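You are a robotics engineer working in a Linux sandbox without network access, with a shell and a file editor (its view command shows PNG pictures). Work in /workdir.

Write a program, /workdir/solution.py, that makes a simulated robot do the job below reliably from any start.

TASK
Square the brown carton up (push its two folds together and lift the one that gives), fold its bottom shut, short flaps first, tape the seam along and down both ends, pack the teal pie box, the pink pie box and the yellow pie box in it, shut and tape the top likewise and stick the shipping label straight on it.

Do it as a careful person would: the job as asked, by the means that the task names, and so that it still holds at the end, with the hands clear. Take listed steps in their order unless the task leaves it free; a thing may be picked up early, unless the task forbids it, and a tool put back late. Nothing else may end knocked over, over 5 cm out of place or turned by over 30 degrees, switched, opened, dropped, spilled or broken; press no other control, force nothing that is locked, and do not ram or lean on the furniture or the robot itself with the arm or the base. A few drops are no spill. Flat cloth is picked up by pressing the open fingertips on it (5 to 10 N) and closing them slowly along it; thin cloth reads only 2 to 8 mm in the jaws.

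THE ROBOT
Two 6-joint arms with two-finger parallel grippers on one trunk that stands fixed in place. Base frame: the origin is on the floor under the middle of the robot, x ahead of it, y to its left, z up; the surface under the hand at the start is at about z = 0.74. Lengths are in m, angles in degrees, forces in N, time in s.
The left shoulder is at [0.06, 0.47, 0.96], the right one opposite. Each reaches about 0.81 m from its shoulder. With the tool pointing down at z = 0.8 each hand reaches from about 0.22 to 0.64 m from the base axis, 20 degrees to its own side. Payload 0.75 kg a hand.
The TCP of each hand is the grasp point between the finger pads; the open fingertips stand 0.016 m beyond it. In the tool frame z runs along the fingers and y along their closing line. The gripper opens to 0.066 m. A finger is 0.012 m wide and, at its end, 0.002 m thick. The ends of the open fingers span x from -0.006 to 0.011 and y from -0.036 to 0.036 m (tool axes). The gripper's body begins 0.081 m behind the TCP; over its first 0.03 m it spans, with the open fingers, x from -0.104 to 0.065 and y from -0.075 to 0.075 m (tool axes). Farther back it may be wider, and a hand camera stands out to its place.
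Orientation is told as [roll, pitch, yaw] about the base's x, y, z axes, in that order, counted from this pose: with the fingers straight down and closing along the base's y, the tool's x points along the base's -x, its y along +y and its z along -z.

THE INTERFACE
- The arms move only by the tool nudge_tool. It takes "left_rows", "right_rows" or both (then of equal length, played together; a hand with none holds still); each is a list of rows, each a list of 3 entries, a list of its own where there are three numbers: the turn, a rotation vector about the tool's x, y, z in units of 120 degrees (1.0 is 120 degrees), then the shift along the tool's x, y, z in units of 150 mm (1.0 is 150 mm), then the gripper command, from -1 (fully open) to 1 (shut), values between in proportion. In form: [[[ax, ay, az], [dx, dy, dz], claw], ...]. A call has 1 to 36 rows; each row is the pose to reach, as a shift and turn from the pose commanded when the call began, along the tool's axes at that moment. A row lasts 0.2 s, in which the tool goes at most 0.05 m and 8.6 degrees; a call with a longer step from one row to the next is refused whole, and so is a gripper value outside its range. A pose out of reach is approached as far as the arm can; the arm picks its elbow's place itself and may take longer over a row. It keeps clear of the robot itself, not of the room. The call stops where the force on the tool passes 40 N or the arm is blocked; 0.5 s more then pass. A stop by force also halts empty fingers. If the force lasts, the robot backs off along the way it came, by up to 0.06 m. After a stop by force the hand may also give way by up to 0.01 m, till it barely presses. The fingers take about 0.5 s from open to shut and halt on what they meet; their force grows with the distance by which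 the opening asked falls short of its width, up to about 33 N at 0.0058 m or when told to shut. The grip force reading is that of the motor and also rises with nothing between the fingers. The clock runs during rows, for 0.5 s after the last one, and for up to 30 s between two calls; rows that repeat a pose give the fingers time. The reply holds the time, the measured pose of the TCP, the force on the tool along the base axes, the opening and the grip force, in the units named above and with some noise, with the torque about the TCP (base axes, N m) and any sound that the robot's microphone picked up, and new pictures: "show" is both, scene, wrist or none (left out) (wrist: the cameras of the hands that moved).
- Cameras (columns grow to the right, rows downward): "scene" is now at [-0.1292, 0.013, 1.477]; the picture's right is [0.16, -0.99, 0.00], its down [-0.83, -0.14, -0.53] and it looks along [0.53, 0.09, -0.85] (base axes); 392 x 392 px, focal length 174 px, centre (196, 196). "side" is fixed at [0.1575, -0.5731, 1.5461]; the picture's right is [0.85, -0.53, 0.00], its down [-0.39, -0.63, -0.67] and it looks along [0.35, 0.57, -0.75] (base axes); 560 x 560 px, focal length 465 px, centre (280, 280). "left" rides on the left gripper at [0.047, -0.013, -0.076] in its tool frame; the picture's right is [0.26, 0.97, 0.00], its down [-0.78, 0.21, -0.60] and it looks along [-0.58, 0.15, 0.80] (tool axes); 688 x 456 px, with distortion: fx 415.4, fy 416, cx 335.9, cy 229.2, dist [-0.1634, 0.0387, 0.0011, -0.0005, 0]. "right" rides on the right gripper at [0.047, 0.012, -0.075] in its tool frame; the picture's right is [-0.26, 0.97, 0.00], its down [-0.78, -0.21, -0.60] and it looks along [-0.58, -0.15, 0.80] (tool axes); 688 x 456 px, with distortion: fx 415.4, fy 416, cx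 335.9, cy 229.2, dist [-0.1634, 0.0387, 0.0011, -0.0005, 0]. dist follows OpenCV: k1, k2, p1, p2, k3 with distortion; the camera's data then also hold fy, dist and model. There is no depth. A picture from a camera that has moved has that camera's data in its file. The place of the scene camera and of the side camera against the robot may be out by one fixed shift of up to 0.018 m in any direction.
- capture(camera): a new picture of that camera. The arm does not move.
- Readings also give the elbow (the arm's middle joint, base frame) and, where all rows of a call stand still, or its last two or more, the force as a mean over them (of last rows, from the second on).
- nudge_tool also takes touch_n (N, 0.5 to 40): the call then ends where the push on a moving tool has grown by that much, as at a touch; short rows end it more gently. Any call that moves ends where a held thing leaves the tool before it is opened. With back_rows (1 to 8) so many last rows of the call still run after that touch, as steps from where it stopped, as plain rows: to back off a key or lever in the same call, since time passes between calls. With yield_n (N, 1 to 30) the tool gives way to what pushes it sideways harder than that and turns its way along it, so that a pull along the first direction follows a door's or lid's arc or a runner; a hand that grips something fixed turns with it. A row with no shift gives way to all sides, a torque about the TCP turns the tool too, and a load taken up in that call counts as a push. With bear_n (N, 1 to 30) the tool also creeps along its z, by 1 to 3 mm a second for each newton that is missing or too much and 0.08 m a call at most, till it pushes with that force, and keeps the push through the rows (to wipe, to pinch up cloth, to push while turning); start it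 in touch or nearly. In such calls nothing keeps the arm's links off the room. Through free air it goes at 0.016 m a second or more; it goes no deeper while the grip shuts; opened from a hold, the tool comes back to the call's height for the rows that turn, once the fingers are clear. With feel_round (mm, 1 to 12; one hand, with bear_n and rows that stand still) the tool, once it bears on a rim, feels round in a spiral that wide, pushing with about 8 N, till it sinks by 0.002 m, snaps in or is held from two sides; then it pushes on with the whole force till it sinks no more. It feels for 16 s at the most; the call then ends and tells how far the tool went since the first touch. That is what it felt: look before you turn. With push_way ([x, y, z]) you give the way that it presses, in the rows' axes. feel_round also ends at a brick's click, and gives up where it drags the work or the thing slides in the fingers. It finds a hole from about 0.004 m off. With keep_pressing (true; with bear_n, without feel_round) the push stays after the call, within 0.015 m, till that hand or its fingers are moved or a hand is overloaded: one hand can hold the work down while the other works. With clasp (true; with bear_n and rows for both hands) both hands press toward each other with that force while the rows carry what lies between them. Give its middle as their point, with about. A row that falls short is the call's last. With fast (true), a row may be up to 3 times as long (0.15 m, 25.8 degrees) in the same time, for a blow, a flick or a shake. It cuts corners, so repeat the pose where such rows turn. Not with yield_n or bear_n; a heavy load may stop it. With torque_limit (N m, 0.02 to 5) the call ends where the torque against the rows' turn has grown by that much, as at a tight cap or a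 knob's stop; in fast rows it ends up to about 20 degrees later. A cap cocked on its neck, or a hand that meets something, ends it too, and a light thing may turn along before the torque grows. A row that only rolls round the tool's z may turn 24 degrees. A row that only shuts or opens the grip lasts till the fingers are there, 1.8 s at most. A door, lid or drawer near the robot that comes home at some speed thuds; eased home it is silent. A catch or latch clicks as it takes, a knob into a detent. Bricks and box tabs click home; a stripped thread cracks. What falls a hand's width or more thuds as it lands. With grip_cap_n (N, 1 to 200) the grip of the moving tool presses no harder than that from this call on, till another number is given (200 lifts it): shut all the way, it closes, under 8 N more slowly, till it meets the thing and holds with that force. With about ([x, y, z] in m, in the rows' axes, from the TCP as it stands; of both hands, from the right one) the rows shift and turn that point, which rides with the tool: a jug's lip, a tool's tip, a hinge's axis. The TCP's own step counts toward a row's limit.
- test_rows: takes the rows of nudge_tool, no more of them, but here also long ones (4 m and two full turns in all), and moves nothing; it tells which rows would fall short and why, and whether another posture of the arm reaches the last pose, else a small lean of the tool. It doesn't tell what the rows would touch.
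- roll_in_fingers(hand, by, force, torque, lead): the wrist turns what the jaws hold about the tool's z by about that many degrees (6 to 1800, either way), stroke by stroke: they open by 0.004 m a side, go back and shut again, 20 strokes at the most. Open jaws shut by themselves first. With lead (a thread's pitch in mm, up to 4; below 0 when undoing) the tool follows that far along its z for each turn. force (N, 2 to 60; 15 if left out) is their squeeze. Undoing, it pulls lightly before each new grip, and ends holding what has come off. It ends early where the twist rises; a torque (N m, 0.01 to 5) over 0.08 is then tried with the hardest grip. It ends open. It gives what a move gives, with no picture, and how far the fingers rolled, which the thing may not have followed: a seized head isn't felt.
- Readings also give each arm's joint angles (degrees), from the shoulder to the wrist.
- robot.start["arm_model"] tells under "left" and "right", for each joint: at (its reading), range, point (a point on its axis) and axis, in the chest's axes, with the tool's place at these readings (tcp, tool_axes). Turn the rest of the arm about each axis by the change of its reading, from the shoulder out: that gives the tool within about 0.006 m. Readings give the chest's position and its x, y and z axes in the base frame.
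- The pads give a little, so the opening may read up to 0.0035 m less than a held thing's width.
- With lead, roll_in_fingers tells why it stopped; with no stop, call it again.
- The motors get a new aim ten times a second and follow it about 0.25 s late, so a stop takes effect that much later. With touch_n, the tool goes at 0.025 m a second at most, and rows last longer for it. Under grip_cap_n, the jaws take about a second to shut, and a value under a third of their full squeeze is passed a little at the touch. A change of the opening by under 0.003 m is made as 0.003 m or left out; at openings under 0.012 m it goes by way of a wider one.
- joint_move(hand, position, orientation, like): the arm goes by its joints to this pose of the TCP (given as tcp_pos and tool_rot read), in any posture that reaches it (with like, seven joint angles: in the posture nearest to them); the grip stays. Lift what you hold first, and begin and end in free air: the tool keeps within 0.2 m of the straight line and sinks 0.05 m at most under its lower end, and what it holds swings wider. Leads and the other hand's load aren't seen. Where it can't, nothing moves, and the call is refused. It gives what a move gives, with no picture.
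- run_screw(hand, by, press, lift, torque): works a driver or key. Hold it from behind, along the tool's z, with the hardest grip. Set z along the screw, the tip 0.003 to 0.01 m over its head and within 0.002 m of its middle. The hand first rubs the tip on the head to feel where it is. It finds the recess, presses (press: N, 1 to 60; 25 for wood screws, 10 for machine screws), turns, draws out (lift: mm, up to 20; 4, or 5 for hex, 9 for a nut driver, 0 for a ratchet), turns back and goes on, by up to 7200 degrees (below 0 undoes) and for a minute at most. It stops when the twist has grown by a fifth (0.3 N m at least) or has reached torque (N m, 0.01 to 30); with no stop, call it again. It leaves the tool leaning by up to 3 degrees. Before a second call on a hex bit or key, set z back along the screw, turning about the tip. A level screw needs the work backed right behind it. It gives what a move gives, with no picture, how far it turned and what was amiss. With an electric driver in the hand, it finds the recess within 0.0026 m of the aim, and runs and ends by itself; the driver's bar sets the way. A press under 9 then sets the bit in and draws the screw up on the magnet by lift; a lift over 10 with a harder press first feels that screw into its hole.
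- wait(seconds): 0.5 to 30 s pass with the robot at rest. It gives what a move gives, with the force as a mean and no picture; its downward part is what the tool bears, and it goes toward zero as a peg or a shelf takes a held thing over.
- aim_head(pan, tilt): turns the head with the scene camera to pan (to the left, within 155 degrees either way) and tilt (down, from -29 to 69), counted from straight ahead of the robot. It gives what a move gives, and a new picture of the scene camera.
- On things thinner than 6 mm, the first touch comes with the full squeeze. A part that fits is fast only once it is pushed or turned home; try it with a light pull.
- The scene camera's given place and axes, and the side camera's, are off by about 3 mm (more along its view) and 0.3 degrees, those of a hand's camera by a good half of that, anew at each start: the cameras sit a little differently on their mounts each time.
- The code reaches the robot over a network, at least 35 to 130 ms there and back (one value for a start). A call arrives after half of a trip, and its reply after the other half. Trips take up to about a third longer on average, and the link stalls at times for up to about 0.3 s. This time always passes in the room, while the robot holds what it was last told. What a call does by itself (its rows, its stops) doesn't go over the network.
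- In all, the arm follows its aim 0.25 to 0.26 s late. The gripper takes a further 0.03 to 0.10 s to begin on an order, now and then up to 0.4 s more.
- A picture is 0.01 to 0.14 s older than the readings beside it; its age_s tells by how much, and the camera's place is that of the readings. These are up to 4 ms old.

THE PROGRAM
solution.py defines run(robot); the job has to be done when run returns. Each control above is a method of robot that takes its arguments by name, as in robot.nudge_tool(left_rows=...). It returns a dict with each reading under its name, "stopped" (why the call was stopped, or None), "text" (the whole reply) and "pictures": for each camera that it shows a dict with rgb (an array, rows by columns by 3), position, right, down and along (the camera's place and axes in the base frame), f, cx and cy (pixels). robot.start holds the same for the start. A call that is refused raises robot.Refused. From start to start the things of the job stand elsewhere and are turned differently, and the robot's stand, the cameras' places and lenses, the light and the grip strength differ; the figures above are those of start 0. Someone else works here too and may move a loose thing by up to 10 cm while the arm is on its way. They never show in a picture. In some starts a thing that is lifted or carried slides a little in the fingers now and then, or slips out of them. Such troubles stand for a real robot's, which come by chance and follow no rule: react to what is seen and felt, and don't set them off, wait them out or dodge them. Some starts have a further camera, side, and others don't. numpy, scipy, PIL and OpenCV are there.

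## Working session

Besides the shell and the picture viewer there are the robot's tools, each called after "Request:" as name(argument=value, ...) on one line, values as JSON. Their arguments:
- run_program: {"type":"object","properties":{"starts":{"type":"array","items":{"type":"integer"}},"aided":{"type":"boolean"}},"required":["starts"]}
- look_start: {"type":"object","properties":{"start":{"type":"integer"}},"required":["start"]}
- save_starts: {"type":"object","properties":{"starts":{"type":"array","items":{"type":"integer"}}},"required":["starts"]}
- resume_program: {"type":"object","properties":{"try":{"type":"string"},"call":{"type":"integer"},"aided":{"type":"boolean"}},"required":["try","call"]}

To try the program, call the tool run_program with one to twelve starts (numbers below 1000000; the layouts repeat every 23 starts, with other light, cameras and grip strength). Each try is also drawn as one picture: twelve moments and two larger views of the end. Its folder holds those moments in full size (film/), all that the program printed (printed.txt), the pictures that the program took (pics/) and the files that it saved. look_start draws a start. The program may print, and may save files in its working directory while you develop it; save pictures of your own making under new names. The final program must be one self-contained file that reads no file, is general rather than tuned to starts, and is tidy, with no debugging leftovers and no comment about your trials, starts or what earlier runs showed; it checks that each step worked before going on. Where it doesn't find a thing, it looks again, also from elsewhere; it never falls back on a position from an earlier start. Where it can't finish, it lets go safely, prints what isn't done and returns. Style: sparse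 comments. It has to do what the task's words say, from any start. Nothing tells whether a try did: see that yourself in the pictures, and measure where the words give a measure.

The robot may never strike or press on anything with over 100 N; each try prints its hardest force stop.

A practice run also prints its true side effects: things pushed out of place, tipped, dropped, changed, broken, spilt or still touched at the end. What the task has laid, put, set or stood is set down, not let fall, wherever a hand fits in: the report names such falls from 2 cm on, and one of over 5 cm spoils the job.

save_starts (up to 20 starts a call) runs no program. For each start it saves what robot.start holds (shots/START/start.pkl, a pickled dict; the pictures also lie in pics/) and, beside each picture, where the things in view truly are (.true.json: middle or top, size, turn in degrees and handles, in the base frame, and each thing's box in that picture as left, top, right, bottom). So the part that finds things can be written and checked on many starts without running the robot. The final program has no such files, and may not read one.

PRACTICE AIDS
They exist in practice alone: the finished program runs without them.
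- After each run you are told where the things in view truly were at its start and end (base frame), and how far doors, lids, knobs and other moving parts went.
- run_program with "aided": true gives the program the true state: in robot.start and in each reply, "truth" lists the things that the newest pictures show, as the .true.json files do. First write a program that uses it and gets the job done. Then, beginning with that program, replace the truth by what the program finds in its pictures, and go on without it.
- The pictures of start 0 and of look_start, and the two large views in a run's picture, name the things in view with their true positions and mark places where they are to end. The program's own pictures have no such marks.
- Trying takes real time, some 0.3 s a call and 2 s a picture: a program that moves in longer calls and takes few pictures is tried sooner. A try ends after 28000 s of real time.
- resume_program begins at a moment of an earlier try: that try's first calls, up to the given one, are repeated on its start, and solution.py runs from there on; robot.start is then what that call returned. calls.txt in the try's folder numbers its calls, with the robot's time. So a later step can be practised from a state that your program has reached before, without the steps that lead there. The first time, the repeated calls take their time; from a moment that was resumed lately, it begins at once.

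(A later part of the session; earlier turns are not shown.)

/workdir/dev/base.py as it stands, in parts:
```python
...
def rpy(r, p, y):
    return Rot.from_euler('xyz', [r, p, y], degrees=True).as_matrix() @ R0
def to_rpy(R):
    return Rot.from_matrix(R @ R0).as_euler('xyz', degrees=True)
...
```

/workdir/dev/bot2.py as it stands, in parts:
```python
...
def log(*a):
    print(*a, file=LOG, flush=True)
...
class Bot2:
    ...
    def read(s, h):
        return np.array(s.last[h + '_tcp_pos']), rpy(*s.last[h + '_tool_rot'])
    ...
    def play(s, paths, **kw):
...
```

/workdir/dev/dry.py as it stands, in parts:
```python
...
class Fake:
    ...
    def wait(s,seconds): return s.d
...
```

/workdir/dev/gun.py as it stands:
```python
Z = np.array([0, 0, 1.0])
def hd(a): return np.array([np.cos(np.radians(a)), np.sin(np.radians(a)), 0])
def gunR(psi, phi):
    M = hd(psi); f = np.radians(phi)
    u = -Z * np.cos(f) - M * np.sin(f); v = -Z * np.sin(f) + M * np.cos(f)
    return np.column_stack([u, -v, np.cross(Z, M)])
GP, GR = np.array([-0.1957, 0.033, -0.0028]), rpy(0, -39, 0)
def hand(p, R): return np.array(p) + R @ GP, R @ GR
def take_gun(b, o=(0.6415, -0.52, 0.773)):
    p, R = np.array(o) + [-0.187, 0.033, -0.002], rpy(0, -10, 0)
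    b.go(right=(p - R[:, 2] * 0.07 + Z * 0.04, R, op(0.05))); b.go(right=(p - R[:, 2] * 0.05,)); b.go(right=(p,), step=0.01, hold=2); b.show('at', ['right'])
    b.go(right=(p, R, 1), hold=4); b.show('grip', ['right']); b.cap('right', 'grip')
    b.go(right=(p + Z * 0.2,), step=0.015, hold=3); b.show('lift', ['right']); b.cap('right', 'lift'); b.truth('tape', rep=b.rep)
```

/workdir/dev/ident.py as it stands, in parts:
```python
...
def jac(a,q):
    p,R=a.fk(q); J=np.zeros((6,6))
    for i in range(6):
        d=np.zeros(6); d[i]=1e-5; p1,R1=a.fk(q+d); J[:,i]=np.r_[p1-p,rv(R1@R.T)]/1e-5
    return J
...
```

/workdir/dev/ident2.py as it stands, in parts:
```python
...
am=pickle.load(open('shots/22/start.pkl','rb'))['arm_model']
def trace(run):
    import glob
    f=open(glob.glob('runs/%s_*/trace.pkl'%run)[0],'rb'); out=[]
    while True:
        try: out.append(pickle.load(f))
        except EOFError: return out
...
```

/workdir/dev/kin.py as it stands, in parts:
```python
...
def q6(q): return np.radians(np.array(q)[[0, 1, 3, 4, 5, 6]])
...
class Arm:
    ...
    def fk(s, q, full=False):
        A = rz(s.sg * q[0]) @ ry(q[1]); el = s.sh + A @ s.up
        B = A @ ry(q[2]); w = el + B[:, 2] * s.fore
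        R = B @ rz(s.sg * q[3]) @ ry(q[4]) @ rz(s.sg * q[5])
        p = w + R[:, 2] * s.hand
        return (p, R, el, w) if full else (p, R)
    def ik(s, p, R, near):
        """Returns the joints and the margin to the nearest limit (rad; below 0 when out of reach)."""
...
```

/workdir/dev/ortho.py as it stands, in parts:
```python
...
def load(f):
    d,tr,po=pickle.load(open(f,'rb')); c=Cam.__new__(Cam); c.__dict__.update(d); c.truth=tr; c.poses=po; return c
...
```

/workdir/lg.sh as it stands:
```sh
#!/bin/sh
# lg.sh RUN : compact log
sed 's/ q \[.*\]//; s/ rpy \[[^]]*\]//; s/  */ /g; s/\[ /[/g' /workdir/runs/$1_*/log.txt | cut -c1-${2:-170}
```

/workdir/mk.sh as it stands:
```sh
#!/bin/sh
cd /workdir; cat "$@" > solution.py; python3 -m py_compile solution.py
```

View /workdir/start0/pics/000_side.png

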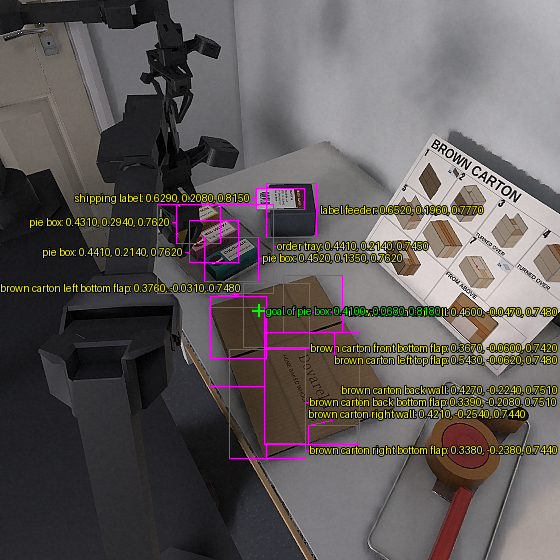

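```bash
cd /workdir; ./lg.sh 010 220; cat dev/ident.py dev/ident2.py dev/dry.py; ls runs runs/010*/ runs/010*/pics; cat shots/22/pics/000_side.true.json | head -c 5000
```

```text
down c3 t8.3 l p [0.465 0.062 0.76 ] dp [-0.3 0.9 1.5] dR [0.3 0.2 -0.1] F [-6.3, 4.1, 3.5] w 0.0661 g 0.1 
down c3 t8.3 r p [0.466 -0.317 0.771] dp [1. 5.1 3.2] dR [0.8 -0.2 0.1] F [1.0, -0.7, 3.0] w 0.0499 g 0.0 
in c7 t10.7 l p [0.469 0.057 0.76 ] dp [3.6 4.4 1.4] dR [0.4 -0.2 0.2] F [-9.2, 8.9, 4.2] w 0.0661 g 0.0 
in c7 t10.7 r p [0.464 -0.301 0.769] dp [-1.5 -2.5 0.8] dR [0.5 0.2 -0.3] F [-6.0, -3.3, 3.2] w 0.0502 g 1.1 
 bbf=0 btf=0 bw=178 ftf=0 lbf=0 ltf=0 lw=2 rbf=-0 rtf=-0 rw=2 [0.465, -0.061, 0.742] -90.0 0
15 c8 t12.8 l p [0.47 0.058 0.76 ] dp [4.6 5.2 1.3] dR [0.4 -0.2 0.1] F [-8.0, 9.0, 3.5] w 0.0661 g 0.2 
15 c8 t12.8 r p [0.463 -0.3 0.784] dp [-2.2 -9.9 -10.8] dR [0.1 1.3 -1.2] F [-0.1, -4.5, -6.6] w 0.0505 g 2.1 
 bbf=0 btf=0 bw=178 ftf=0 lbf=0 ltf=0 lw=2 rbf=-0 rtf=-0 rw=2 [0.465, -0.061, 0.746] -90.0 2
30 c9 t15.0 l p [0.475 0.064 0.76 ] dp [10.2 11.1 1.2] dR [0.5 -0.3 0.7] F [-6.9, 9.0, 5.3] w 0.0661 g 0.0 
30 c9 t15.0 r p [0.464 -0.284 0.814] dp [-0.6 -13.3 -11.6] dR [-0.2 1.3 -1.4] F [0.9, -4.3, -5.7] w 0.0508 g 2.1 
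 bbf=0 btf=0 bw=178 ftf=-0 lbf=0 ltf=0 lw=2 rbf=-0 rtf=-0 rw=2 [0.465, -0.054, 0.757] -90.0 9
 bbf=0 btf=0 bw=178 ftf=-0 lbf=0 ltf=0 lw=2 rbf=-0 rtf=-0 rw=2 [0.465, -0.054, 0.758] -90.0 9
50 c11 t17.2 l p [0.473 0.062 0.76 ] dp [8.3 9.3 1.2] dR [0.5 -0.2 0.6] F [-5.6, 6.5, 3.8] w 0.0661 g 0.0 
50 c11 t17.2 r p [0.465 -0.244 0.855] dp [0. -7.2 -11. ] dR [-0.2 1.3 -0.8] F [0.3, -1.2, -5.5] w 0.0502 g 0.3 
 bbf=0 btf=0 bw=178 ftf=-0 lbf=0 ltf=0 lw=2 rbf=-0 rtf=-0 rw=2 [0.466, -0.051, 0.779] -90.0 21
70 c12 t19.3 l p [0.47 0.058 0.76 ] dp [5.1 5.5 1.3] dR [0.5 -0.2 0.2] F [-7.0, 6.7, 3.8] w 0.0661 g 0.1 
70 c12 t19.3 r p [0.464 -0.203 0.882] dp [-0.9 -5.4 -10.1] dR [-0.2 1.3 -0.7] F [-0.9, -1.5, -4.1] w 0.0502 g 0.7 
 bbf=0 btf=0 bw=178 ftf=-0 lbf=0 ltf=0 lw=2 rbf=-0 rtf=-0 rw=2 [0.466, -0.048, 0.795] -90.0 30
90 c13 t21.5 l p [0.476 0.065 0.76 ] dp [11.3 12. 1.3] dR [0.4 0.1 1.7] F [-6.6, 10.4, 4.7] w 0.0661 g 0.0 
90 c13 t21.5 r p [0.481 -0.179 0.907] dp [16.5 -25.9 6.2] dR [0.3 -0.7 -2.3] F [-8.1, -13.6, 6.6] w 0.0508 g 2.3 
 bbf=0 btf=0 bw=178 ftf=-0 lbf=0 ltf=0 lw=2 rbf=-0 rtf=-0 rw=2 [0.475, -0.037, 0.802] -89.0 35
 bbf=0 btf=0 bw=178 ftf=-0 lbf=0 ltf=0 lw=2 rbf=-0 rtf=-0 rw=2 [0.475, -0.037, 0.802] -89.0 35
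KEEP sq90 call 14
 bbf=0 btf=0 bw=178 ftf=-0 lbf=0 ltf=0 lw=2 rbf=-0 rtf=-0 rw=2 [0.465, -0.055, 0.789] -90.0 27
 bbf=0 btf=0 bw=178 ftf=-0 lbf=0 ltf=0 lw=2 rbf=-0 rtf=-0 rw=2 [0.465, -0.055, 0.789] -90.0 27
 bbf=0 btf=0 bw=178 ftf=-0 lbf=0 ltf=0 lw=2 rbf=-0 rtf=-0 rw=2 [0.465, -0.055, 0.789] -90.0 27
import sys
for f in ('base','kin','vis'): exec(open(f'dev/{f}.py').read())
def jac(a,q):
    p,R=a.fk(q); J=np.zeros((6,6))
    for i in range(6):
        d=np.zeros(6); d[i]=1e-5; p1,R1=a.fk(q+d); J[:,i]=np.r_[p1-p,rv(R1@R.T)]/1e-5
    return J
if __name__=='__main__':
  for run in sys.argv[1:]:
    am,tr,log=pickle.load(open(run+'/cal.pkl','rb'))
    for h in H:
        a=Arm(am[h]); D=[];T=[];S=[];prev=None
        for hh,rd,pic,cmd in log[:-1]:
            if hh!=h: continue
            q=q6(rd[h+'_joint angles']); qc,_=a.ik(*cmd,q); qm,_=a.ik(np.array(rd[h+'_tcp_pos']),rpy(*rd[h+'_tool_rot']),q)
            D.append(qc-qm); T.append(-jac(a,q).T@np.r_[rd[h+'_wrist_force'],rd[h+'_torque']]); S.append(qc-prev if prev is not None else q*0); prev=qc
            if run==sys.argv[1] and h=='right': print(np.degrees(S[-1]).round(),np.degrees(D[-1]).round(2),T[-1].round(2))
        D,T,S=map(np.array,(D,T,S))
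        print(h,'kp',((D*T).sum(0)/(D*D).sum(0)).round(1),'corr',np.array([np.corrcoef(D[:,i],T[:,i])[0,1] for i in range(6)]).round(2),'lag deg',np.median(np.degrees(D*np.sign(S))[1:],0).round(2),'tau',np.median((T*np.sign(S))[1:],0).round(2))
import sys
exec(open('dev/ident.py').read().split("if __name__")[0])
am=pickle.load(open('shots/22/start.pkl','rb'))['arm_model']
def trace(run):
    import glob
    f=open(glob.glob('runs/%s_*/trace.pkl'%run)[0],'rb'); out=[]
    while True:
        try: out.append(pickle.load(f))
        except EOFError: return out
for h in H:
    a=Arm(am[h]); D=[];W=[];JJ=[]
    for run in sys.argv[1:]:
        qc=None
        for QS,rd in trace(run):
            if h in QS: qc=QS[h][-1]
            if qc is None: continue
            qm,_=a.ik(np.array(rd[h+'_tcp_pos']),rpy(*rd[h+'_tool_rot']),qc); qm=q6(rd[h+'_joint angles'])
            J=jac(a,qm); w=np.r_[rd[h+'_wrist_force'],rd[h+'_torque']]; D.append(qc-qm); W.append(w); JJ.append(J)
            if h=='right' and h in QS: print(run,np.degrees(D[-1]).round(1),(-J[:3].T@w[:3]).round(2),(-J[3:].T@w[3:]).round(2))
# dry run of solution.py with an ideal robot
import pickle,sys,os,copy,numpy as np
from scipy.spatial.transform import Rotation as Rot
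os.makedirs('/tmp/dry',exist_ok=True); src=open('/workdir/solution.py').read(); st=pickle.load(open('/workdir/shots/%s/start.pkl'%(sys.argv[1] if len(sys.argv)>1 else 22),'rb')); os.chdir('/tmp/dry')
G={}; exec(src,G); K={'np':np}; exec(open('/workdir/dev/base.py').read()+open('/workdir/dev/kin.py').read(),K)
class Fake:
    class Refused(Exception): pass
    def __init__(s):
        st['truth']=[]; s.start=st; s.d=dict(st); s.d['text']=''; s.arm={h:K['Arm'](st['arm_model'][h]) for h in('left','right')}
    def nudge_tool(s,**k):
        d=s.d=dict(s.d)
        for h in('left','right'):
            if h+'_rows' not in k: continue
            p0=np.array(d[h+'_tcp_pos']); R0=K['rpy'](*d[h+'_tool_rot']); q=K['q6'](d[h+'_joint angles']); lp,lR=p0,R0
            for i,(a,t,c) in enumerate(k[h+'_rows']):
                p=p0+R0@np.array(t)*.15; R=R0@K['ex'](np.radians(np.array(a)*120)); qn,m=s.arm[h].ik(p,R,q)
                if np.linalg.norm(p-lp)>.05 or np.degrees(np.linalg.norm(K['rv'](lR.T@R)))>8.6: print('STEP',h,i,p.round(3),np.linalg.norm(p-lp),np.degrees(np.linalg.norm(K['rv'](lR.T@R))))
                if abs(qn-q).max()>.45: print('JUMP',h,i,p.round(3),np.degrees(qn).round())
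                q=qn; lp,lR=p,R
            d[h+'_tcp_pos']=p.tolist(); d[h+'_tool_rot']=K['to_rpy'](R).tolist(); d[h+'_joint angles']=np.degrees(np.insert(q,2,0)).tolist()
        return d
    def capture(s,camera): return s.d
    def wait(s,seconds): return s.d
    def aim_head(s,pan,tilt): return s.d
G['run'](Fake())
os.system('grep UNREACH log.txt | head -20')
runs:
003_start5
004_start21
005_start21
005_start22
006_start22
007_start22
008_start22
009_start22
010_start22

runs/010_start22/:
calls.txt
film
film.png
log.txt
pics
printed.txt
solution.py
sq90.state
trace.pkl

runs/010_start22/pics:
000_left.json
000_left.png
000_right.json
000_right.png
000_scene.json
000_scene.png
000_side.json
000_side.png
005_side.json
005_side.png
006_left.json
006_left.png
007_right.json
007_right.png
012_side.json
012_side.png
017_side.json
017_side.png
020_side.json
020_side.png
{"time_s": 0.0, "things": [{"name": "brown carton", "centre": [0.465, -0.065, 0.742], "size": [0.21, 0.101, 0.004], "yaw": -90.0, "tilt": 0, "foot_top_z": [0.74, 0.743]}, {"name": "pie box", "centre": [0.43, 0.125, 0.762], "size": [0.118, 0.048, 0.036], "yaw": 0.0, "tilt": 0, "foot_top_z": [0.744, 0.78], "box": [200, 243, 260, 279]}, {"name": "brown carton inside", "top": [0.42, -0.065, 0.818], "size": [0.198, 0.138], "yaw": -90.0}, {"name": "pie box", "centre": [0.43, 0.205, 0.762], "size": [0.118, 0.048, 0.036], "yaw": 0.0, "tilt": 0, "foot_top_z": [0.744, 0.78], "box": [196, 219, 253, 251]}, {"name": "pie box", "centre": [0.43, 0.285, 0.762], "size": [0.118, 0.048, 0.036], "yaw": 0.0, "tilt": 0, "foot_top_z": [0.744, 0.78], "box": [192, 198, 246, 229]}, {"name": "shipping label", "centre": [0.62, 0.16, 0.815], "size": [0.076, 0.114, 0.0], "yaw": -90.0, "tilt": 0, "foot_top_z": [0.814, 0.816], "box": [284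, 203, 345, 233]}, {"name": "order tray", "centre": [0.43, 0.205, 0.745], "size": [0.24, 0.2, 0.011], "yaw": -90.0, "tilt": 0, "foot_top_z": [0.74, 0.751], "box": [175, 203, 280, 287]}, {"name": "brown carton left bottom flap", "centre": [0.38, -0.035, 0.748], "handles": [[0.35, -0.059, 0.749]], "moves": "turns", "axis": [0.0, -1.0, 0.03], "pivot": [0.418, -0.035, 0.748], "now": 0.0, "shut_open": [90.0, 0.0], "box": [194, 296, 245, 361]}, {"name": "brown carton front bottom flap", "centre": [0.376, -0.065, 0.742], "handles": [[0.346, -0.031, 0.742]], "moves": "turns", "axis": [0.0, 1.0, 0.0], "pivot": [0.414, -0.065, 0.742], "now": 0.0, "shut_open": [90.0, 0.0], "box": [193, 304, 243, 362]}, {"name": "brown carton back bottom flap", "centre": [0.376, -0.215, 0.751], "handles": [[0.346, -0.249, 0.751]], "moves": "turns", "axis": [0.0, -1.0, 0.0], "pivot": [0.414, -0.215, 0.751], "now": 0.0, "shut_open": [90.0, 0.0], "box": [202, 355, 267, 473]}, {"name": "brown carton left wall", "centre": [0.465, -0.035, 0.748], "moves": "turns", "axis": [-1.0, 0.0, 0.0], "pivot": [0.465, -0.11, 0.749], "now": 2.0, "shut_open": [90.0, 0.0], "box": [232, 287, 296, 353]}, {"name": "brown carton right bottom flap", "centre": [0.38, -0.245, 0.744], "handles": [[0.35, -0.221, 0.744]], "moves": "turns", "axis": [0.0, 1.0, -0.03], "pivot": [0.418, -0.245, 0.744], "now": -0.0, "shut_open": [90.0, 0.0], "box": [221, 462, 267, 473]}, {"name": "brown carton back wall", "centre": [0.465, -0.215, 0.751], "moves": "turns", "axis": [-1.0, 0.0, 0.0], "pivot": [0.465, -0.32, 0.749], "now": 178.0, "shut_open": [90.0, 0.0], "box": [243, 343, 333, 464]}, {"name": "brown carton right wall", "centre": [0.465, -0.245, 0.744], "moves": "turns", "axis": [-1.0, 0.0, 0.0], "pivot": [0.465, -0.17, 0.743], "now": 2.0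, "shut_open": [90.0, 0.0], "box": [270, 450, 330, 464]}, {"name": "label feeder", "centre": [0.646, 0.16, 0.777], "size": [0.12, 0.118, 0.075], "yaw": -90.0, "tilt": 0, "foot_top_z": [0.74, 0.815], "box": [293, 196, 361, 262]}, {"name": "brown carton left top flap", "centre": [0.55, -0.035, 0.748], "handles": [[0.58, -0.035, 0.748]], "moves": "turns", "axis": [0.0, 1.0, -0.03], "pivot": [0.512, -0.035, 0.748], "now": 0.0, "shut_open": [90.0, 0.0], "box": [278, 282, 335, 343]}]}
```

```bash
cd /workdir; cat > dev/ident3.py <<'E'
import sys
exec(open('dev/ident2.py').read().split("for h in H:")[0])
for h in H:
    a=Arm(am[h]); D=[];T=[]
    for run in sys.argv[1:]:
        qc=None
        for QS,rd in trace(run):
            if h in QS: qc=QS[h][-1]
            if qc is None or rd['stopped']: continue
            qm=q6(rd[h+'_joint angles'])
            J=jac(a,qm); w=np.r_[rd[h+'_wrist_force'],rd[h+'_torque']]; D.append(np.degrees(qc-qm)); T.append(-J.T@w)
            print(h[0],run,D[-1].round(1),T[-1].round(2), np.degrees(qm).round())
E
python3 dev/ident3.py 010; ls runs/*/trace.pkl; python3 - <<'E'
import pickle
s=pickle.load(open('/workdir/shots/22/start.pkl','rb'))
print({k:(v if k not in('pictures','arm_model','text') else '...') for k,v in s.items()})
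print(s['arm_model']['left'])
E
```

```text
l 010 [ 0.2  0.2 -0.5  0.  -0.2  0.2] [ 0.26 -0.97 -3.34  0.12 -2.33 -0.01] [42. 26. 74.  0. 78. 40.]
l 010 [-0.2  0.2  0.6  0.6 -0.2 -0.7] [ 0.05  2.27  2.   -0.23  0.48  0.08] [ 38.  43.  77.  33.  44. -74.]
l 010 [-0.   0.2  0.1  0.7 -0.5 -0.7] [-1.03  0.3  -1.76  0.14 -1.5   0.02] [ 38.  50.  77.  37.  40. -79.]
l 010 [ 0.5  0.2  0.2  0.7 -0.4 -0.2] [-0.08  0.05 -2.93  0.36 -1.83 -0.03] [ 38.  50.  75.  36.  40. -78.]
l 010 [ 0.6  0.2  0.2  0.8 -0.4 -0.1] [ 0.39 -0.24 -2.91  0.54 -1.7   0.04] [ 38.  50.  75.  36.  40. -78.]
l 010 [ 1.4  0.2  0.2  0.9 -0.5 -0. ] [ 0.84  0.85 -2.16  0.48 -1.59  0.05] [ 37.  50.  75.  36.  40. -78.]
l 010 [ 1.1  0.2  0.2  0.9 -0.5 -0.1] [ 0.34  0.56 -1.68  0.35 -1.21  0.06] [ 37.  50.  75.  36.  40. -78.]
l 010 [ 0.7  0.2  0.2  0.9 -0.5 -0.2] [-0.22  0.27 -2.16  0.43 -1.51  0.11] [ 38.  50.  75.  36.  40. -78.]
l 010 [ 1.6  0.2  0.3  0.9 -0.5 -0.9] [ 1.83  0.49 -2.45  0.58 -1.37 -0.12] [ 37.  50.  75.  36.  40. -77.]
l 010 [ 0.1  0.1  0.3  0.8 -0.5 -0.4] [-0.36 -0.1  -2.21  0.39 -1.48  0.08] [ 38.  50.  75.  36.  40. -78.]
r 010 [ 0.4  0.8  0.2 -0.7 -0.5  0.4] [ 0.13  1.12  0.91  0.14 -0.13  0.05] [ 20.   7. 101.   2.  71.  23.]
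r 010 [-0.4  0.3  0.3 -0.6 -0.4  0. ] [-0.19  1.36  1.34 -0.38  0.05  0.04] [  7.  26. 106.  42.  52. -17.]
r 010 [-0.4  0.2  0.3 -0.9 -0.5  0.5] [ 0.31  1.27  0.82 -0.14 -0.13  0.02] [  7.  34. 107.  47.  45. -25.]
r 010 [ 0.5  0.3 -0.5 -0.7 -0.5  0.8] [ 0.17  0.02 -2.06  0.61 -1.15  0.06] [  9.  34. 106.  47.  44. -23.]
r 010 [ 1.3 -1.2 -0.6 -0.7  0.1  0.8] [ 1.91 -2.82 -1.62  0.95  0.78 -0.02] [  9.  32. 106.  45.  46. -19.]
r 010 [ 1.7 -1.2 -0.7 -0.4  0.2  0.9] [ 1.97 -2.35 -1.22  0.92  0.74  0.02] [ 12.  29. 105.  42.  48. -12.]
r 010 [ 1.  -1.3 -0.4 -0.3  0.1  0.5] [ 0.66 -2.34 -1.35  0.55  0.35 -0.01] [ 17.  26. 101.  39.  52.  -2.]
r 010 [ 0.7 -0.8 -0.7 -0.5  0.2  0.4] [ 0.48 -1.85 -1.46  0.45  0.02 -0.01] [22. 25. 96. 36. 54.  6.]
r 010 [ 3.5  0.8 -0.3 -0.1 -0.5  1.2] [ 3.32  2.79 -1.59  1.07 -1.7   0.08] [24. 26. 89. 34. 55. 12.]
r 010 [-0.  -1.7  0.6 -0.5 -0.2  0.5] [ 0.98 -1.02  2.19 -0.06  2.15  0.05] [16. 20. 97. 36. 60.  2.]
runs/009_start22/trace.pkl
runs/010_start22/trace.pkl
{'stopped': None, 'text': '...', 't': 0.0, 'left_tcp_pos': [0.3459, 0.2334, 1.0292], 'left_tool_rot': [0.6, 0.8, -0.2], 'left_wrist_force': [-0.3, -0.6, 0.4], 'left_torque': [0.03, 0.03, -0.03], 'left_width': 0.0661, 'left_grasp_force': 0.2, 'left_joint angles': [39.6, 3.1, 0.0, 92.1, 0.1, 85.8, 39.4], 'left_elbow': [0.1191, 0.422, 1.2561], 'right_tcp_pos': [0.2778, -0.0755, 1.0463], 'right_tool_rot': [-0.7, 0.5, 0.4], 'right_wrist_force': [-0.2, 0.1, -0.8], 'right_torque': [-0.02, 0.0, 0.03], 'right_width': 0.0661, 'right_grasp_force': 0.1, 'right_joint angles': [61.1, 19.1, 0.0, 66.7, 0.1, 95.1, 60.6], 'right_elbow': [0.1349, -0.335, 1.2239], 'chest position': [0.0, 0.0002, 0.96], 'chest axes': [[1.0, -0.0004, 0.0], [0.0004, 1.0, 0.0], [0.0, 0.0, 1.0]], 'head pan, tilt': [2.3, 43.2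], 'pictures': '...', 'arm_model': '...'}
{'at': [39.57, 3.14, 0.0, 92.08, 0.09, 85.8, 39.38], 'range': [[-175.0, 175.0], [-104.0, 70.0], [0.0, 0.0], [2.0, 178.0], [-175.0, 175.0], [-105.0, 126.0], [-175.0, 175.0]], 'point': [[0.06, 0.47, -0.0481], [0.06, 0.47, 0.0], [0.06, 0.47, 0.0], [0.1185, 0.4217, 0.2963], [0.272, 0.2948, 0.2781], [0.3488, 0.2314, 0.269], [0.3473, 0.2324, 0.1643]], 'axis': [[0.0, 0.0, -1.0], [0.637, 0.7709, 0.0], [0.0, 0.0, 0.0], [0.637, 0.7709, 0.0], [-0.7677, 0.6343, 0.0908], [0.6369, 0.771, -0.0015], [0.0146, -0.0101, 0.9998]], 'slides': [False, False, False, False, False, False, False], 'tcp': [0.3459, 0.2334, 0.0693], 'tool_axes': [[-0.9999, 0.0023, 0.0139], [0.0024, 0.9999, 0.0101], [-0.0138, 0.0101, -0.9999]]}
```

```bash
cd /workdir; ls runs/*/cal.pkl; python3 dev/ident.py runs/005_start22 runs/005_start21 2>&1 | tail -40
```

```text
runs/005_start21/cal.pkl
runs/005_start22/cal.pkl
left kp [-326.5   58.3   -6.8   10.7  104.    -2.3] corr [-0.58  0.46  0.29  0.38  0.32 -0.28] lag deg [-0.01  0.03 -0.   -0.   -0.21 -0.05] tau [-0.36  0.31  2.07  0.09 -1.21 -0.02]
[ 0.  0.  0. -0.  0. -0.] [ 0.14  0.19  0.05 -0.26  0.05 -0.06] [ 1.45 -0.35 -2.43 -0.18 -1.83  0.03]
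[-14. -19.  58.   4. -68.   1.] [ 0.17 -0.31 -0.35 -0.61  0.32  0.56] [-0.55 -0.59  2.05  0.22  1.23  0.06]
[ -3.  16. -32.  22.  40.  13.] [ 0.01  0.4  -0.52 -0.37  0.21  0.66] [ 0.15 -0.86 -2.52  0.1  -1.28  0.04]
[ 15. -46.  47. -30. -22.   7.] [ 0.33 -0.31  0.35 -0.38  0.07 -0.05] [-0.44  0.17  2.28  0.32  1.12 -0.02]
[ 19.  34. -27.  -7.  23.  25.] [ 0.35  0.95 -1.11 -0.12  0.58 -0.05] [ 1.1  -0.05 -2.   -0.49 -1.11 -0.01]
[-44.  11. -22.  66.  10.   9.] [ 0.14  0.32 -0.51 -0.42  0.11  0.39] [-0.5   0.04 -2.15  0.3  -1.46  0.02]
[ 27. -38.  64. -84. -55.   2.] [ 0.33 -0.51  0.29  0.37  0.29 -0.33] [-0.7  -0.05  1.88  0.24  0.85 -0.05]
[-49.  45. -53. 121.  57.  15.] [-0.1   0.08  0.28 -0.41 -0.56  0.66] [-0.22  0.67  0.41 -0.22 -0.33  0.03]
[ 28. -11.   3. -28. -28.  15.] [-0.07 -0.92 -0.65 -0.52 -0.24  0.18] [ 0.14 -1.27 -0.27  0.1   0.27  0.  ]
[-14. -13.   1.  18.  10.  26.] [ 0.28 -0.8  -0.05 -0.21 -0.34  0.54] [ 1.   -0.92  1.32 -0.06  1.55  0.04]
[ 13.  32. -57. -18.  37.   3.] [ 0.25  0.2  -0.3  -0.69  0.02 -0.11] [-1.36 -0.45 -2.4   0.03 -2.48  0.04]
[ 20. -29.  75. -17. -90.  30.] [ 0.16 -0.65  0.13 -0.96 -0.11  0.98] [ 0.28 -0.69  2.2   0.03  1.16  0.07]
[-60.   8.  -2.  67.  40.   8.] [ 0.01 -0.07 -0.85 -0.66 -0.6   0.79] [-1.13  0.77 -0.61  0.38 -0.88  0.07]
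right kp [  3.5  31.1 115.6  -7.9 -20.    4.1] corr [ 0.1   0.4   0.57 -0.16 -0.1   0.79] lag deg [ 0.05  0.36  0.29 -0.29 -0.02  0.46] tau [ 0.18  0.32  2.03 -0.03 -1.12  0.03]
left kp [-125.7   41.8  155.3  -16.9  -17.5    0.8] corr [-0.22  0.32  0.73 -0.19 -0.13  0.11] lag deg [-0.07  0.49  0.48  0.09  0.02  0.  ] tau [ 0.04  0.11  1.81  0.01 -1.06  0.  ]
right kp [   1.1   23.6  103.8  -11.7 -135.9    0.2] corr [ 0.04  0.34  0.48 -0.18 -0.33  0.13] lag deg [ 0.13  0.5   0.17 -0.1   0.1   0.37] tau [-0.07  0.28  1.86 -0.05 -0.98 -0.02]
```

```bash
cd /workdir; cat > dev/e6.py <<'E'
def run(robot):
    b = Bot2(robot)
    for rows in ([[[0,0,0],[0,0,0],-1]], [[[0,0,0],[-6,0,0],-1]]):
        r = robot.test_rows(left_rows=rows); log({k:v for k,v in r.items() if k not in ('pictures','truth')})
    for h,p in (('left',[0.42,0.12,0.90]),('right',[0.42,-0.2,0.90])):
        log(h,b.read(h)[0],to_rpy(b.read(h)[1]))
        b.last=robot.joint_move(hand=h,position=p,orientation=[0,-15,0]); log(b.last['text'][:300])
        b.cmd[h]=(np.array(p),rpy(0,-15,0)); q,_=b.arm[h].ik(*b.cmd[h],q6(b.last[h+'_joint angles'])); b.q[h]=q+b.dq[h]; b.aim[h]=b.arm[h].fk(b.q[h])
    q0={h:b.q[h].copy() for h in H}
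    def err(tag):
        for h in H: log(tag,h[0],np.degrees(b.q[h]-b.dq[h]-q6(b.last[h+'_joint angles'])).round(2),b.last[h+'_wrist_force'],b.last[h+'_torque'])
    err('jm')
    def jm(d,n=3,hold=0):
        P={h:[(*b.arm[h].fk(b.q[h]+(q0[h]+np.radians(d)-b.q[h])*k/n),-1) for k in range(1,n+1)] for h in H}
        b.play({h:P[h]+P[h][-1:]*hold for h in H})
    for s in (1,-1,1,-1):
        jm(np.array([1,1,-1,1,1,1])*3*s,n=4); err('s%+d'%s); b.last=robot.wait(seconds=1); err('  w1'); 
        if s==1: b.last=robot.wait(seconds=3); err('  w3')
    for k in np.r_[np.arange(-2.6,0,0.4)]:
        jm(np.array([1,1,-1,1,1,1])*k,n=1,hold=3); err('k%.1f'%k)
E
./mk.sh dev/base.py dev/kin.py dev/vis.py dev/bot2.py dev/gun.py dev/e6.py
```

```text
(no output)
```

Request:
run_program(starts=[22], aided=true)

```text
start 22: the program ran to its end; ended at 31 s after 21 calls; force stops 0; side effects: none; picture: runs/011_start22/film.png
truly, at the start (base frame, m): brown carton middle [0.465, -0.065, 0.742], turned -90.0 degrees; pie box middle [0.43, 0.125, 0.762], turned 0.0 degrees; brown carton inside top [0.42, -0.065, 0.818], turned -90.0 degrees; pie box middle [0.43, 0.205, 0.762], turned 0.0 degrees; pie box middle [0.43, 0.285, 0.762], turned 0.0 degrees; shipping label middle [0.62, 0.16, 0.815], turned -90.0 degrees; order tray middle [0.43, 0.205, 0.745], turned -90.0 degrees; brown carton left bottom flap middle [0.38, -0.035, 0.748], turned to 0.0 degrees (shut 90.0, open 0.0); brown carton front bottom flap middle [0.376, -0.065, 0.742], turned to 0.0 degrees (shut 90.0, open 0.0); brown carton back bottom flap middle [0.376, -0.215, 0.751], turned to 0.0 degrees (shut 90.0, open 0.0); brown carton left wall middle [0.465, -0.035, 0.748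], turned to 2.0 degrees (shut 90.0, open 0.0); brown carton right bottom flap middle [0.38, -0.245, 0.744], turned to -0.0 degrees (shut 90.0, open 0.0); brown carton back wall middle [0.465, -0.215, 0.751], turned to 178.0 degrees (shut 90.0, open 0.0); brown carton right wall middle [0.465, -0.245, 0.744], turned to 2.0 degrees (shut 90.0, open 0.0); label feeder middle [0.646, 0.16, 0.777], turned -90.0 degrees; brown carton left top flap middle [0.55, -0.035, 0.748], turned to 0.0 degrees (shut 90.0, open 0.0)
truly, at the end (base frame, m): brown carton middle [0.465, -0.065, 0.742], turned -90.0 degrees; pie box middle [0.43, 0.125, 0.762], turned 0.0 degrees; brown carton inside top [0.42, -0.065, 0.818], turned -90.0 degrees; pie box middle [0.43, 0.205, 0.762], turned 0.0 degrees; pie box middle [0.43, 0.285, 0.762], turned 0.0 degrees; shipping label middle [0.62, 0.16, 0.815], turned -90.0 degrees; brown carton back bottom flap middle [0.376, -0.215, 0.751], turned to 0.0 degrees (shut 90.0, open 0.0); brown carton back wall middle [0.465, -0.215, 0.751], turned to 178.0 degrees (shut 90.0, open 0.0); brown carton right bottom flap middle [0.38, -0.245, 0.744], turned to -0.0 degrees (shut 90.0, open 0.0); brown carton right wall middle [0.465, -0.245, 0.744], turned to 2.0 degrees (shut 90.0, open 0.0); order tray middle [0.43, 0.205, 0.745], turned -90.0 degrees; brown carton back top flap middle [0.554, -0.215, 0.751], turned to 0.0 degrees (shut 90.0, open 0.0); brown carton right top flap middle [0.55, -0.245, 0.744], turned to -0.0 degrees (shut 90.0, open 0.0); brown carton front bottom flap middle [0.376, -0.065, 0.742], turned to 0.0 degrees (shut 90.0, open 0.0); brown carton left bottom flap middle [0.38, -0.035, 0.748], turned to 0.0 degrees (shut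 90.0, open 0.0); brown carton left wall middle [0.465, -0.035, 0.748], turned to 2.0 degrees (shut 90.0, open 0.0)
truly, parts that move: brown carton left bottom flap turns from 90 (shut) to 0 (open) degrees: 0 at the start, 0 to 0 on the way, 0 at the end; brown carton front bottom flap turns from 90 (shut) to 0 (open) degrees: 0 at the start, 0 to 0 on the way, 0 at the end; brown carton back bottom flap turns from 90 (shut) to 0 (open) degrees: 0 at the start, 0 to 0 on the way, 0 at the end; brown carton left wall turns from 90 (shut) to 0 (open) degrees: 2 at the start, 2 to 2 on the way, 2 at the end; brown carton right bottom flap turns from 90 (shut) to 0 (open) degrees: -0 at the start, -0 to -0 on the way, -0 at the end; brown carton back wall turns from 90 (shut) to 0 (open) degrees: 178 at the start, 178 to 178 on the way, 178 at the end; brown carton right wall turns from 90 (shut) to 0 (open) degrees: 2 at the start, 2 to 2 on the way, 2 at the end; brown carton left top flap turns from 90 (shut) to 0 (open) degrees: 0 at the start, 0 to 0 on the way, 0 at the end
```

```bash
cd /workdir; sed 's/  */ /g' runs/011*/log.txt | cut -c1-600
```

```text
{'stopped': None, 'text': 'every row is in reach', 'every row is in reach': ''}
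{'stopped': None, 'text': 'left hand would fall short: row 1 (row 1: the arm is stretched; short by 0.704 m and 0.0 degrees; no clear posture reaches the last pose from here)', 'left hand would fall short': 'row 1 (row 1: the arm is stretched; short by 0.704 m and 0.0 degrees; no clear posture reaches the last pose from here)'}
left [0.3459 0.2334 1.0292] [ 0.6 0.8 -0.2]
t: 1.4
left_tcp_pos: [0.415, 0.1245, 0.8915]
left_tool_rot: [1.2, -13.7, -0.4]
left_wrist_force: [-6.5, 7.6, 0.1]
left_torque: [0.08, 0.16, 0.08]
left_width: 0.0661
left_grasp_force: 0.1
left_joint angles: [48.6, 26.8, 0.0, 85.8, -12.7, 59.7, 53.9]
left_elbow: [0.1848, 0.329, 1.201]
right_tcp_pos: [
right [ 0.2778 -0.0754 1.0463] [-0.7 0.5 0.4]
t: 3.0
left_tcp_pos: [0.4155, 0.1242, 0.8915]
left_tool_rot: [1.1, -13.8, -0.4]
left_wrist_force: [-4.9, 7.8, 0.5]
left_torque: [0.12, 0.17, 0.06]
left_width: 0.0661
left_grasp_force: 0.1
left_joint angles: [48.6, 26.9, 0.0, 85.7, -12.8, 59.6, 54.0]
left_elbow: [0.1851, 0.3281, 1.2011]
right_tcp_pos
jm l [ 0.03 -0.45 -0.83 -0.25 -0.3 0.39] [-4.9, 7.8, 0.5] [0.12, 0.17, 0.06]
jm r [-0.09 -1.83 0.18 -0.39 -0.47 0.09] [7.6, 6.2, -2.0] [-0.05, 0.16, -0.07]
s+1 l [ 0.13 -0.25 -1.03 -0.15 0.2 0.39] [-6.6, 7.3, 0.6] [-0.08, -0.17, -0.08]
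s+1 r [ 0.21 -0.13 -0.92 -0.09 0.03 0.49] [-5.4, -6.0, 0.1] [0.13, -0.15, 0.1]
 w1 l [ 0.13 -0.35 -1.03 -0.15 0.2 0.39] [-5.8, 8.0, -0.3] [-0.14, -0.17, -0.06]
 w1 r [ 0.21 -0.13 -0.92 -0.09 0.03 0.49] [-6.1, -6.2, 0.3] [0.07, -0.18, 0.07]
 w3 l [ 0.13 -0.35 -1.03 -0.15 0.2 0.39] [-6.4, 8.5, -0.3] [-0.16, -0.21, -0.06]
 w3 r [ 0.21 -0.13 -0.92 -0.09 0.03 0.49] [-5.4, -6.1, -0.5] [0.08, -0.18, 0.06]
s-1 l [-0.07 -1.95 0.07 -0.45 -0.4 -0.01] [8.1, -7.9, -2.0] [0.08, 0.17, 0.1]
s-1 r [-0.09 -1.93 0.38 -0.29 -0.57 -0.11] [7.2, 5.7, -1.5] [-0.05, 0.18, -0.11]
 w1 l [-0.07 -1.95 0.07 -0.45 -0.4 -0.01] [7.6, -8.5, -0.8] [0.06, 0.16, 0.11]
 w1 r [-0.09 -1.83 0.28 -0.29 -0.57 -0.11] [7.1, 6.5, -2.3] [-0.07, 0.18, -0.08]
s+1 l [ 0.03 -0.55 -0.53 -0.15 -0.1 0.39] [-6.5, 7.5, -1.0] [-0.11, -0.16, -0.07]
s+1 r [ 0.11 -0.03 -1.12 0.31 0.43 0.09] [-5.6, -5.7, 0.2] [0.09, -0.18, 0.07]
 w1 l [ 0.03 -0.55 -0.43 -0.25 -0.1 0.39] [-6.0, 7.7, -0.3] [-0.13, -0.18, -0.09]
 w1 r [ 0.11 -0.13 -1.12 0.31 0.43 -0.01] [-5.4, -6.1, -0.4] [0.1, -0.18, 0.09]
 w3 l [ 0.03 -0.55 -0.43 -0.25 -0.1 0.39] [-6.8, 8.1, -0.7] [-0.15, -0.21, -0.08]
 w3 r [ 0.11 -0.13 -1.12 0.31 0.43 -0.01] [-6.3, -4.6, -0.6] [0.09, -0.19, 0.08]
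s-1 l [-0.17 -1.85 0.17 -0.25 -0.6 -0.31] [7.7, -7.9, -1.6] [0.08, 0.24, 0.13]
s-1 r [-0.09 -1.83 0.18 -0.39 -0.57 -0.11] [8.0, 5.8, -1.5] [-0.09, 0.17, -0.09]
 w1 l [-0.17 -1.85 0.17 -0.25 -0.5 -0.21] [7.7, -8.4, -1.1] [0.11, 0.19, 0.12]
 w1 r [-0.09 -1.73 0.08 -0.29 -0.47 -0.11] [7.8, 6.3, -1.6] [-0.11, 0.19, -0.1]
k-2.6 l [ 0.13 -1.55 -0.33 -0.05 -0.1 0.19] [4.7, -4.7, -1.8] [-0.05, -0.1, -0.06]
k-2.6 r [ 0.11 -1.33 -0.32 0.21 -0.07 -0.11] [5.2, 3.0, -1.7] [0.02, 0.07, -0.05]
k-2.2 l [ 0.03 -1.15 -0.63 0.25 0.3 0.09] [2.6, -2.1, -1.8] [-0.07, -0.15, -0.11]
k-2.2 r [ 0.11 -0.93 -0.72 0.51 0.33 -0.01] [-0.7, -1.3, -2.4] [0.09, -0.19, 0.09]
k-1.8 l [-0.07 -0.75 -1.03 0.25 0.5 -0.21] [-0.1, 1.5, -2.2] [-0.02, -0.08, -0.04]
k-1.8 r [ 0.31 -0.53 -0.92 -0.09 0.33 0.19] [-4.4, -3.4, -1.8] [-0.02, -0.08, 0.08]
k-1.4 l [-0.07 -0.35 -0.93 0.05 -0. 0.19] [-6.5, 6.1, 0.0] [-0.07, -0.17, -0.06]
k-1.4 r [ 0.41 -0.23 -0.92 -0.19 0.33 0.49] [-5.6, -5.0, -0.8] [0.06, -0.14, 0.06]
k-1.0 l [-0.07 -0.45 -0.93 0.25 0.3 -0.21] [-6.7, 7.6, -0.5] [-0.1, -0.18, -0.12]
k-1.0 r [ 0.21 -0.33 -0.72 0.11 0.03 0.39] [-5.6, -4.9, 0.4] [0.03, -0.19, 0.06]
k-0.6 l [ 0.13 -0.35 -0.93 -0.05 0.2 0.19] [-6.8, 7.6, -0.8] [-0.11, -0.16, -0.05]
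k-0.6 r [ 0.21 -0.13 -1.12 0.31 0.43 -0.01] [-6.1, -4.7, -0.1] [0.05, -0.12, 0.05]
k-0.2 l [ 0.13 -0.35 -1.03 -0.05 0.4 -0.01] [-6.1, 7.2, 0.2] [-0.12, -0.17, -0.1]
k-0.2 r [ 0.21 -0.03 -1.22 -0.19 0.43 0.29] [-4.8, -4.8, 0.3] [0.13, -0.16, 0.06]
```

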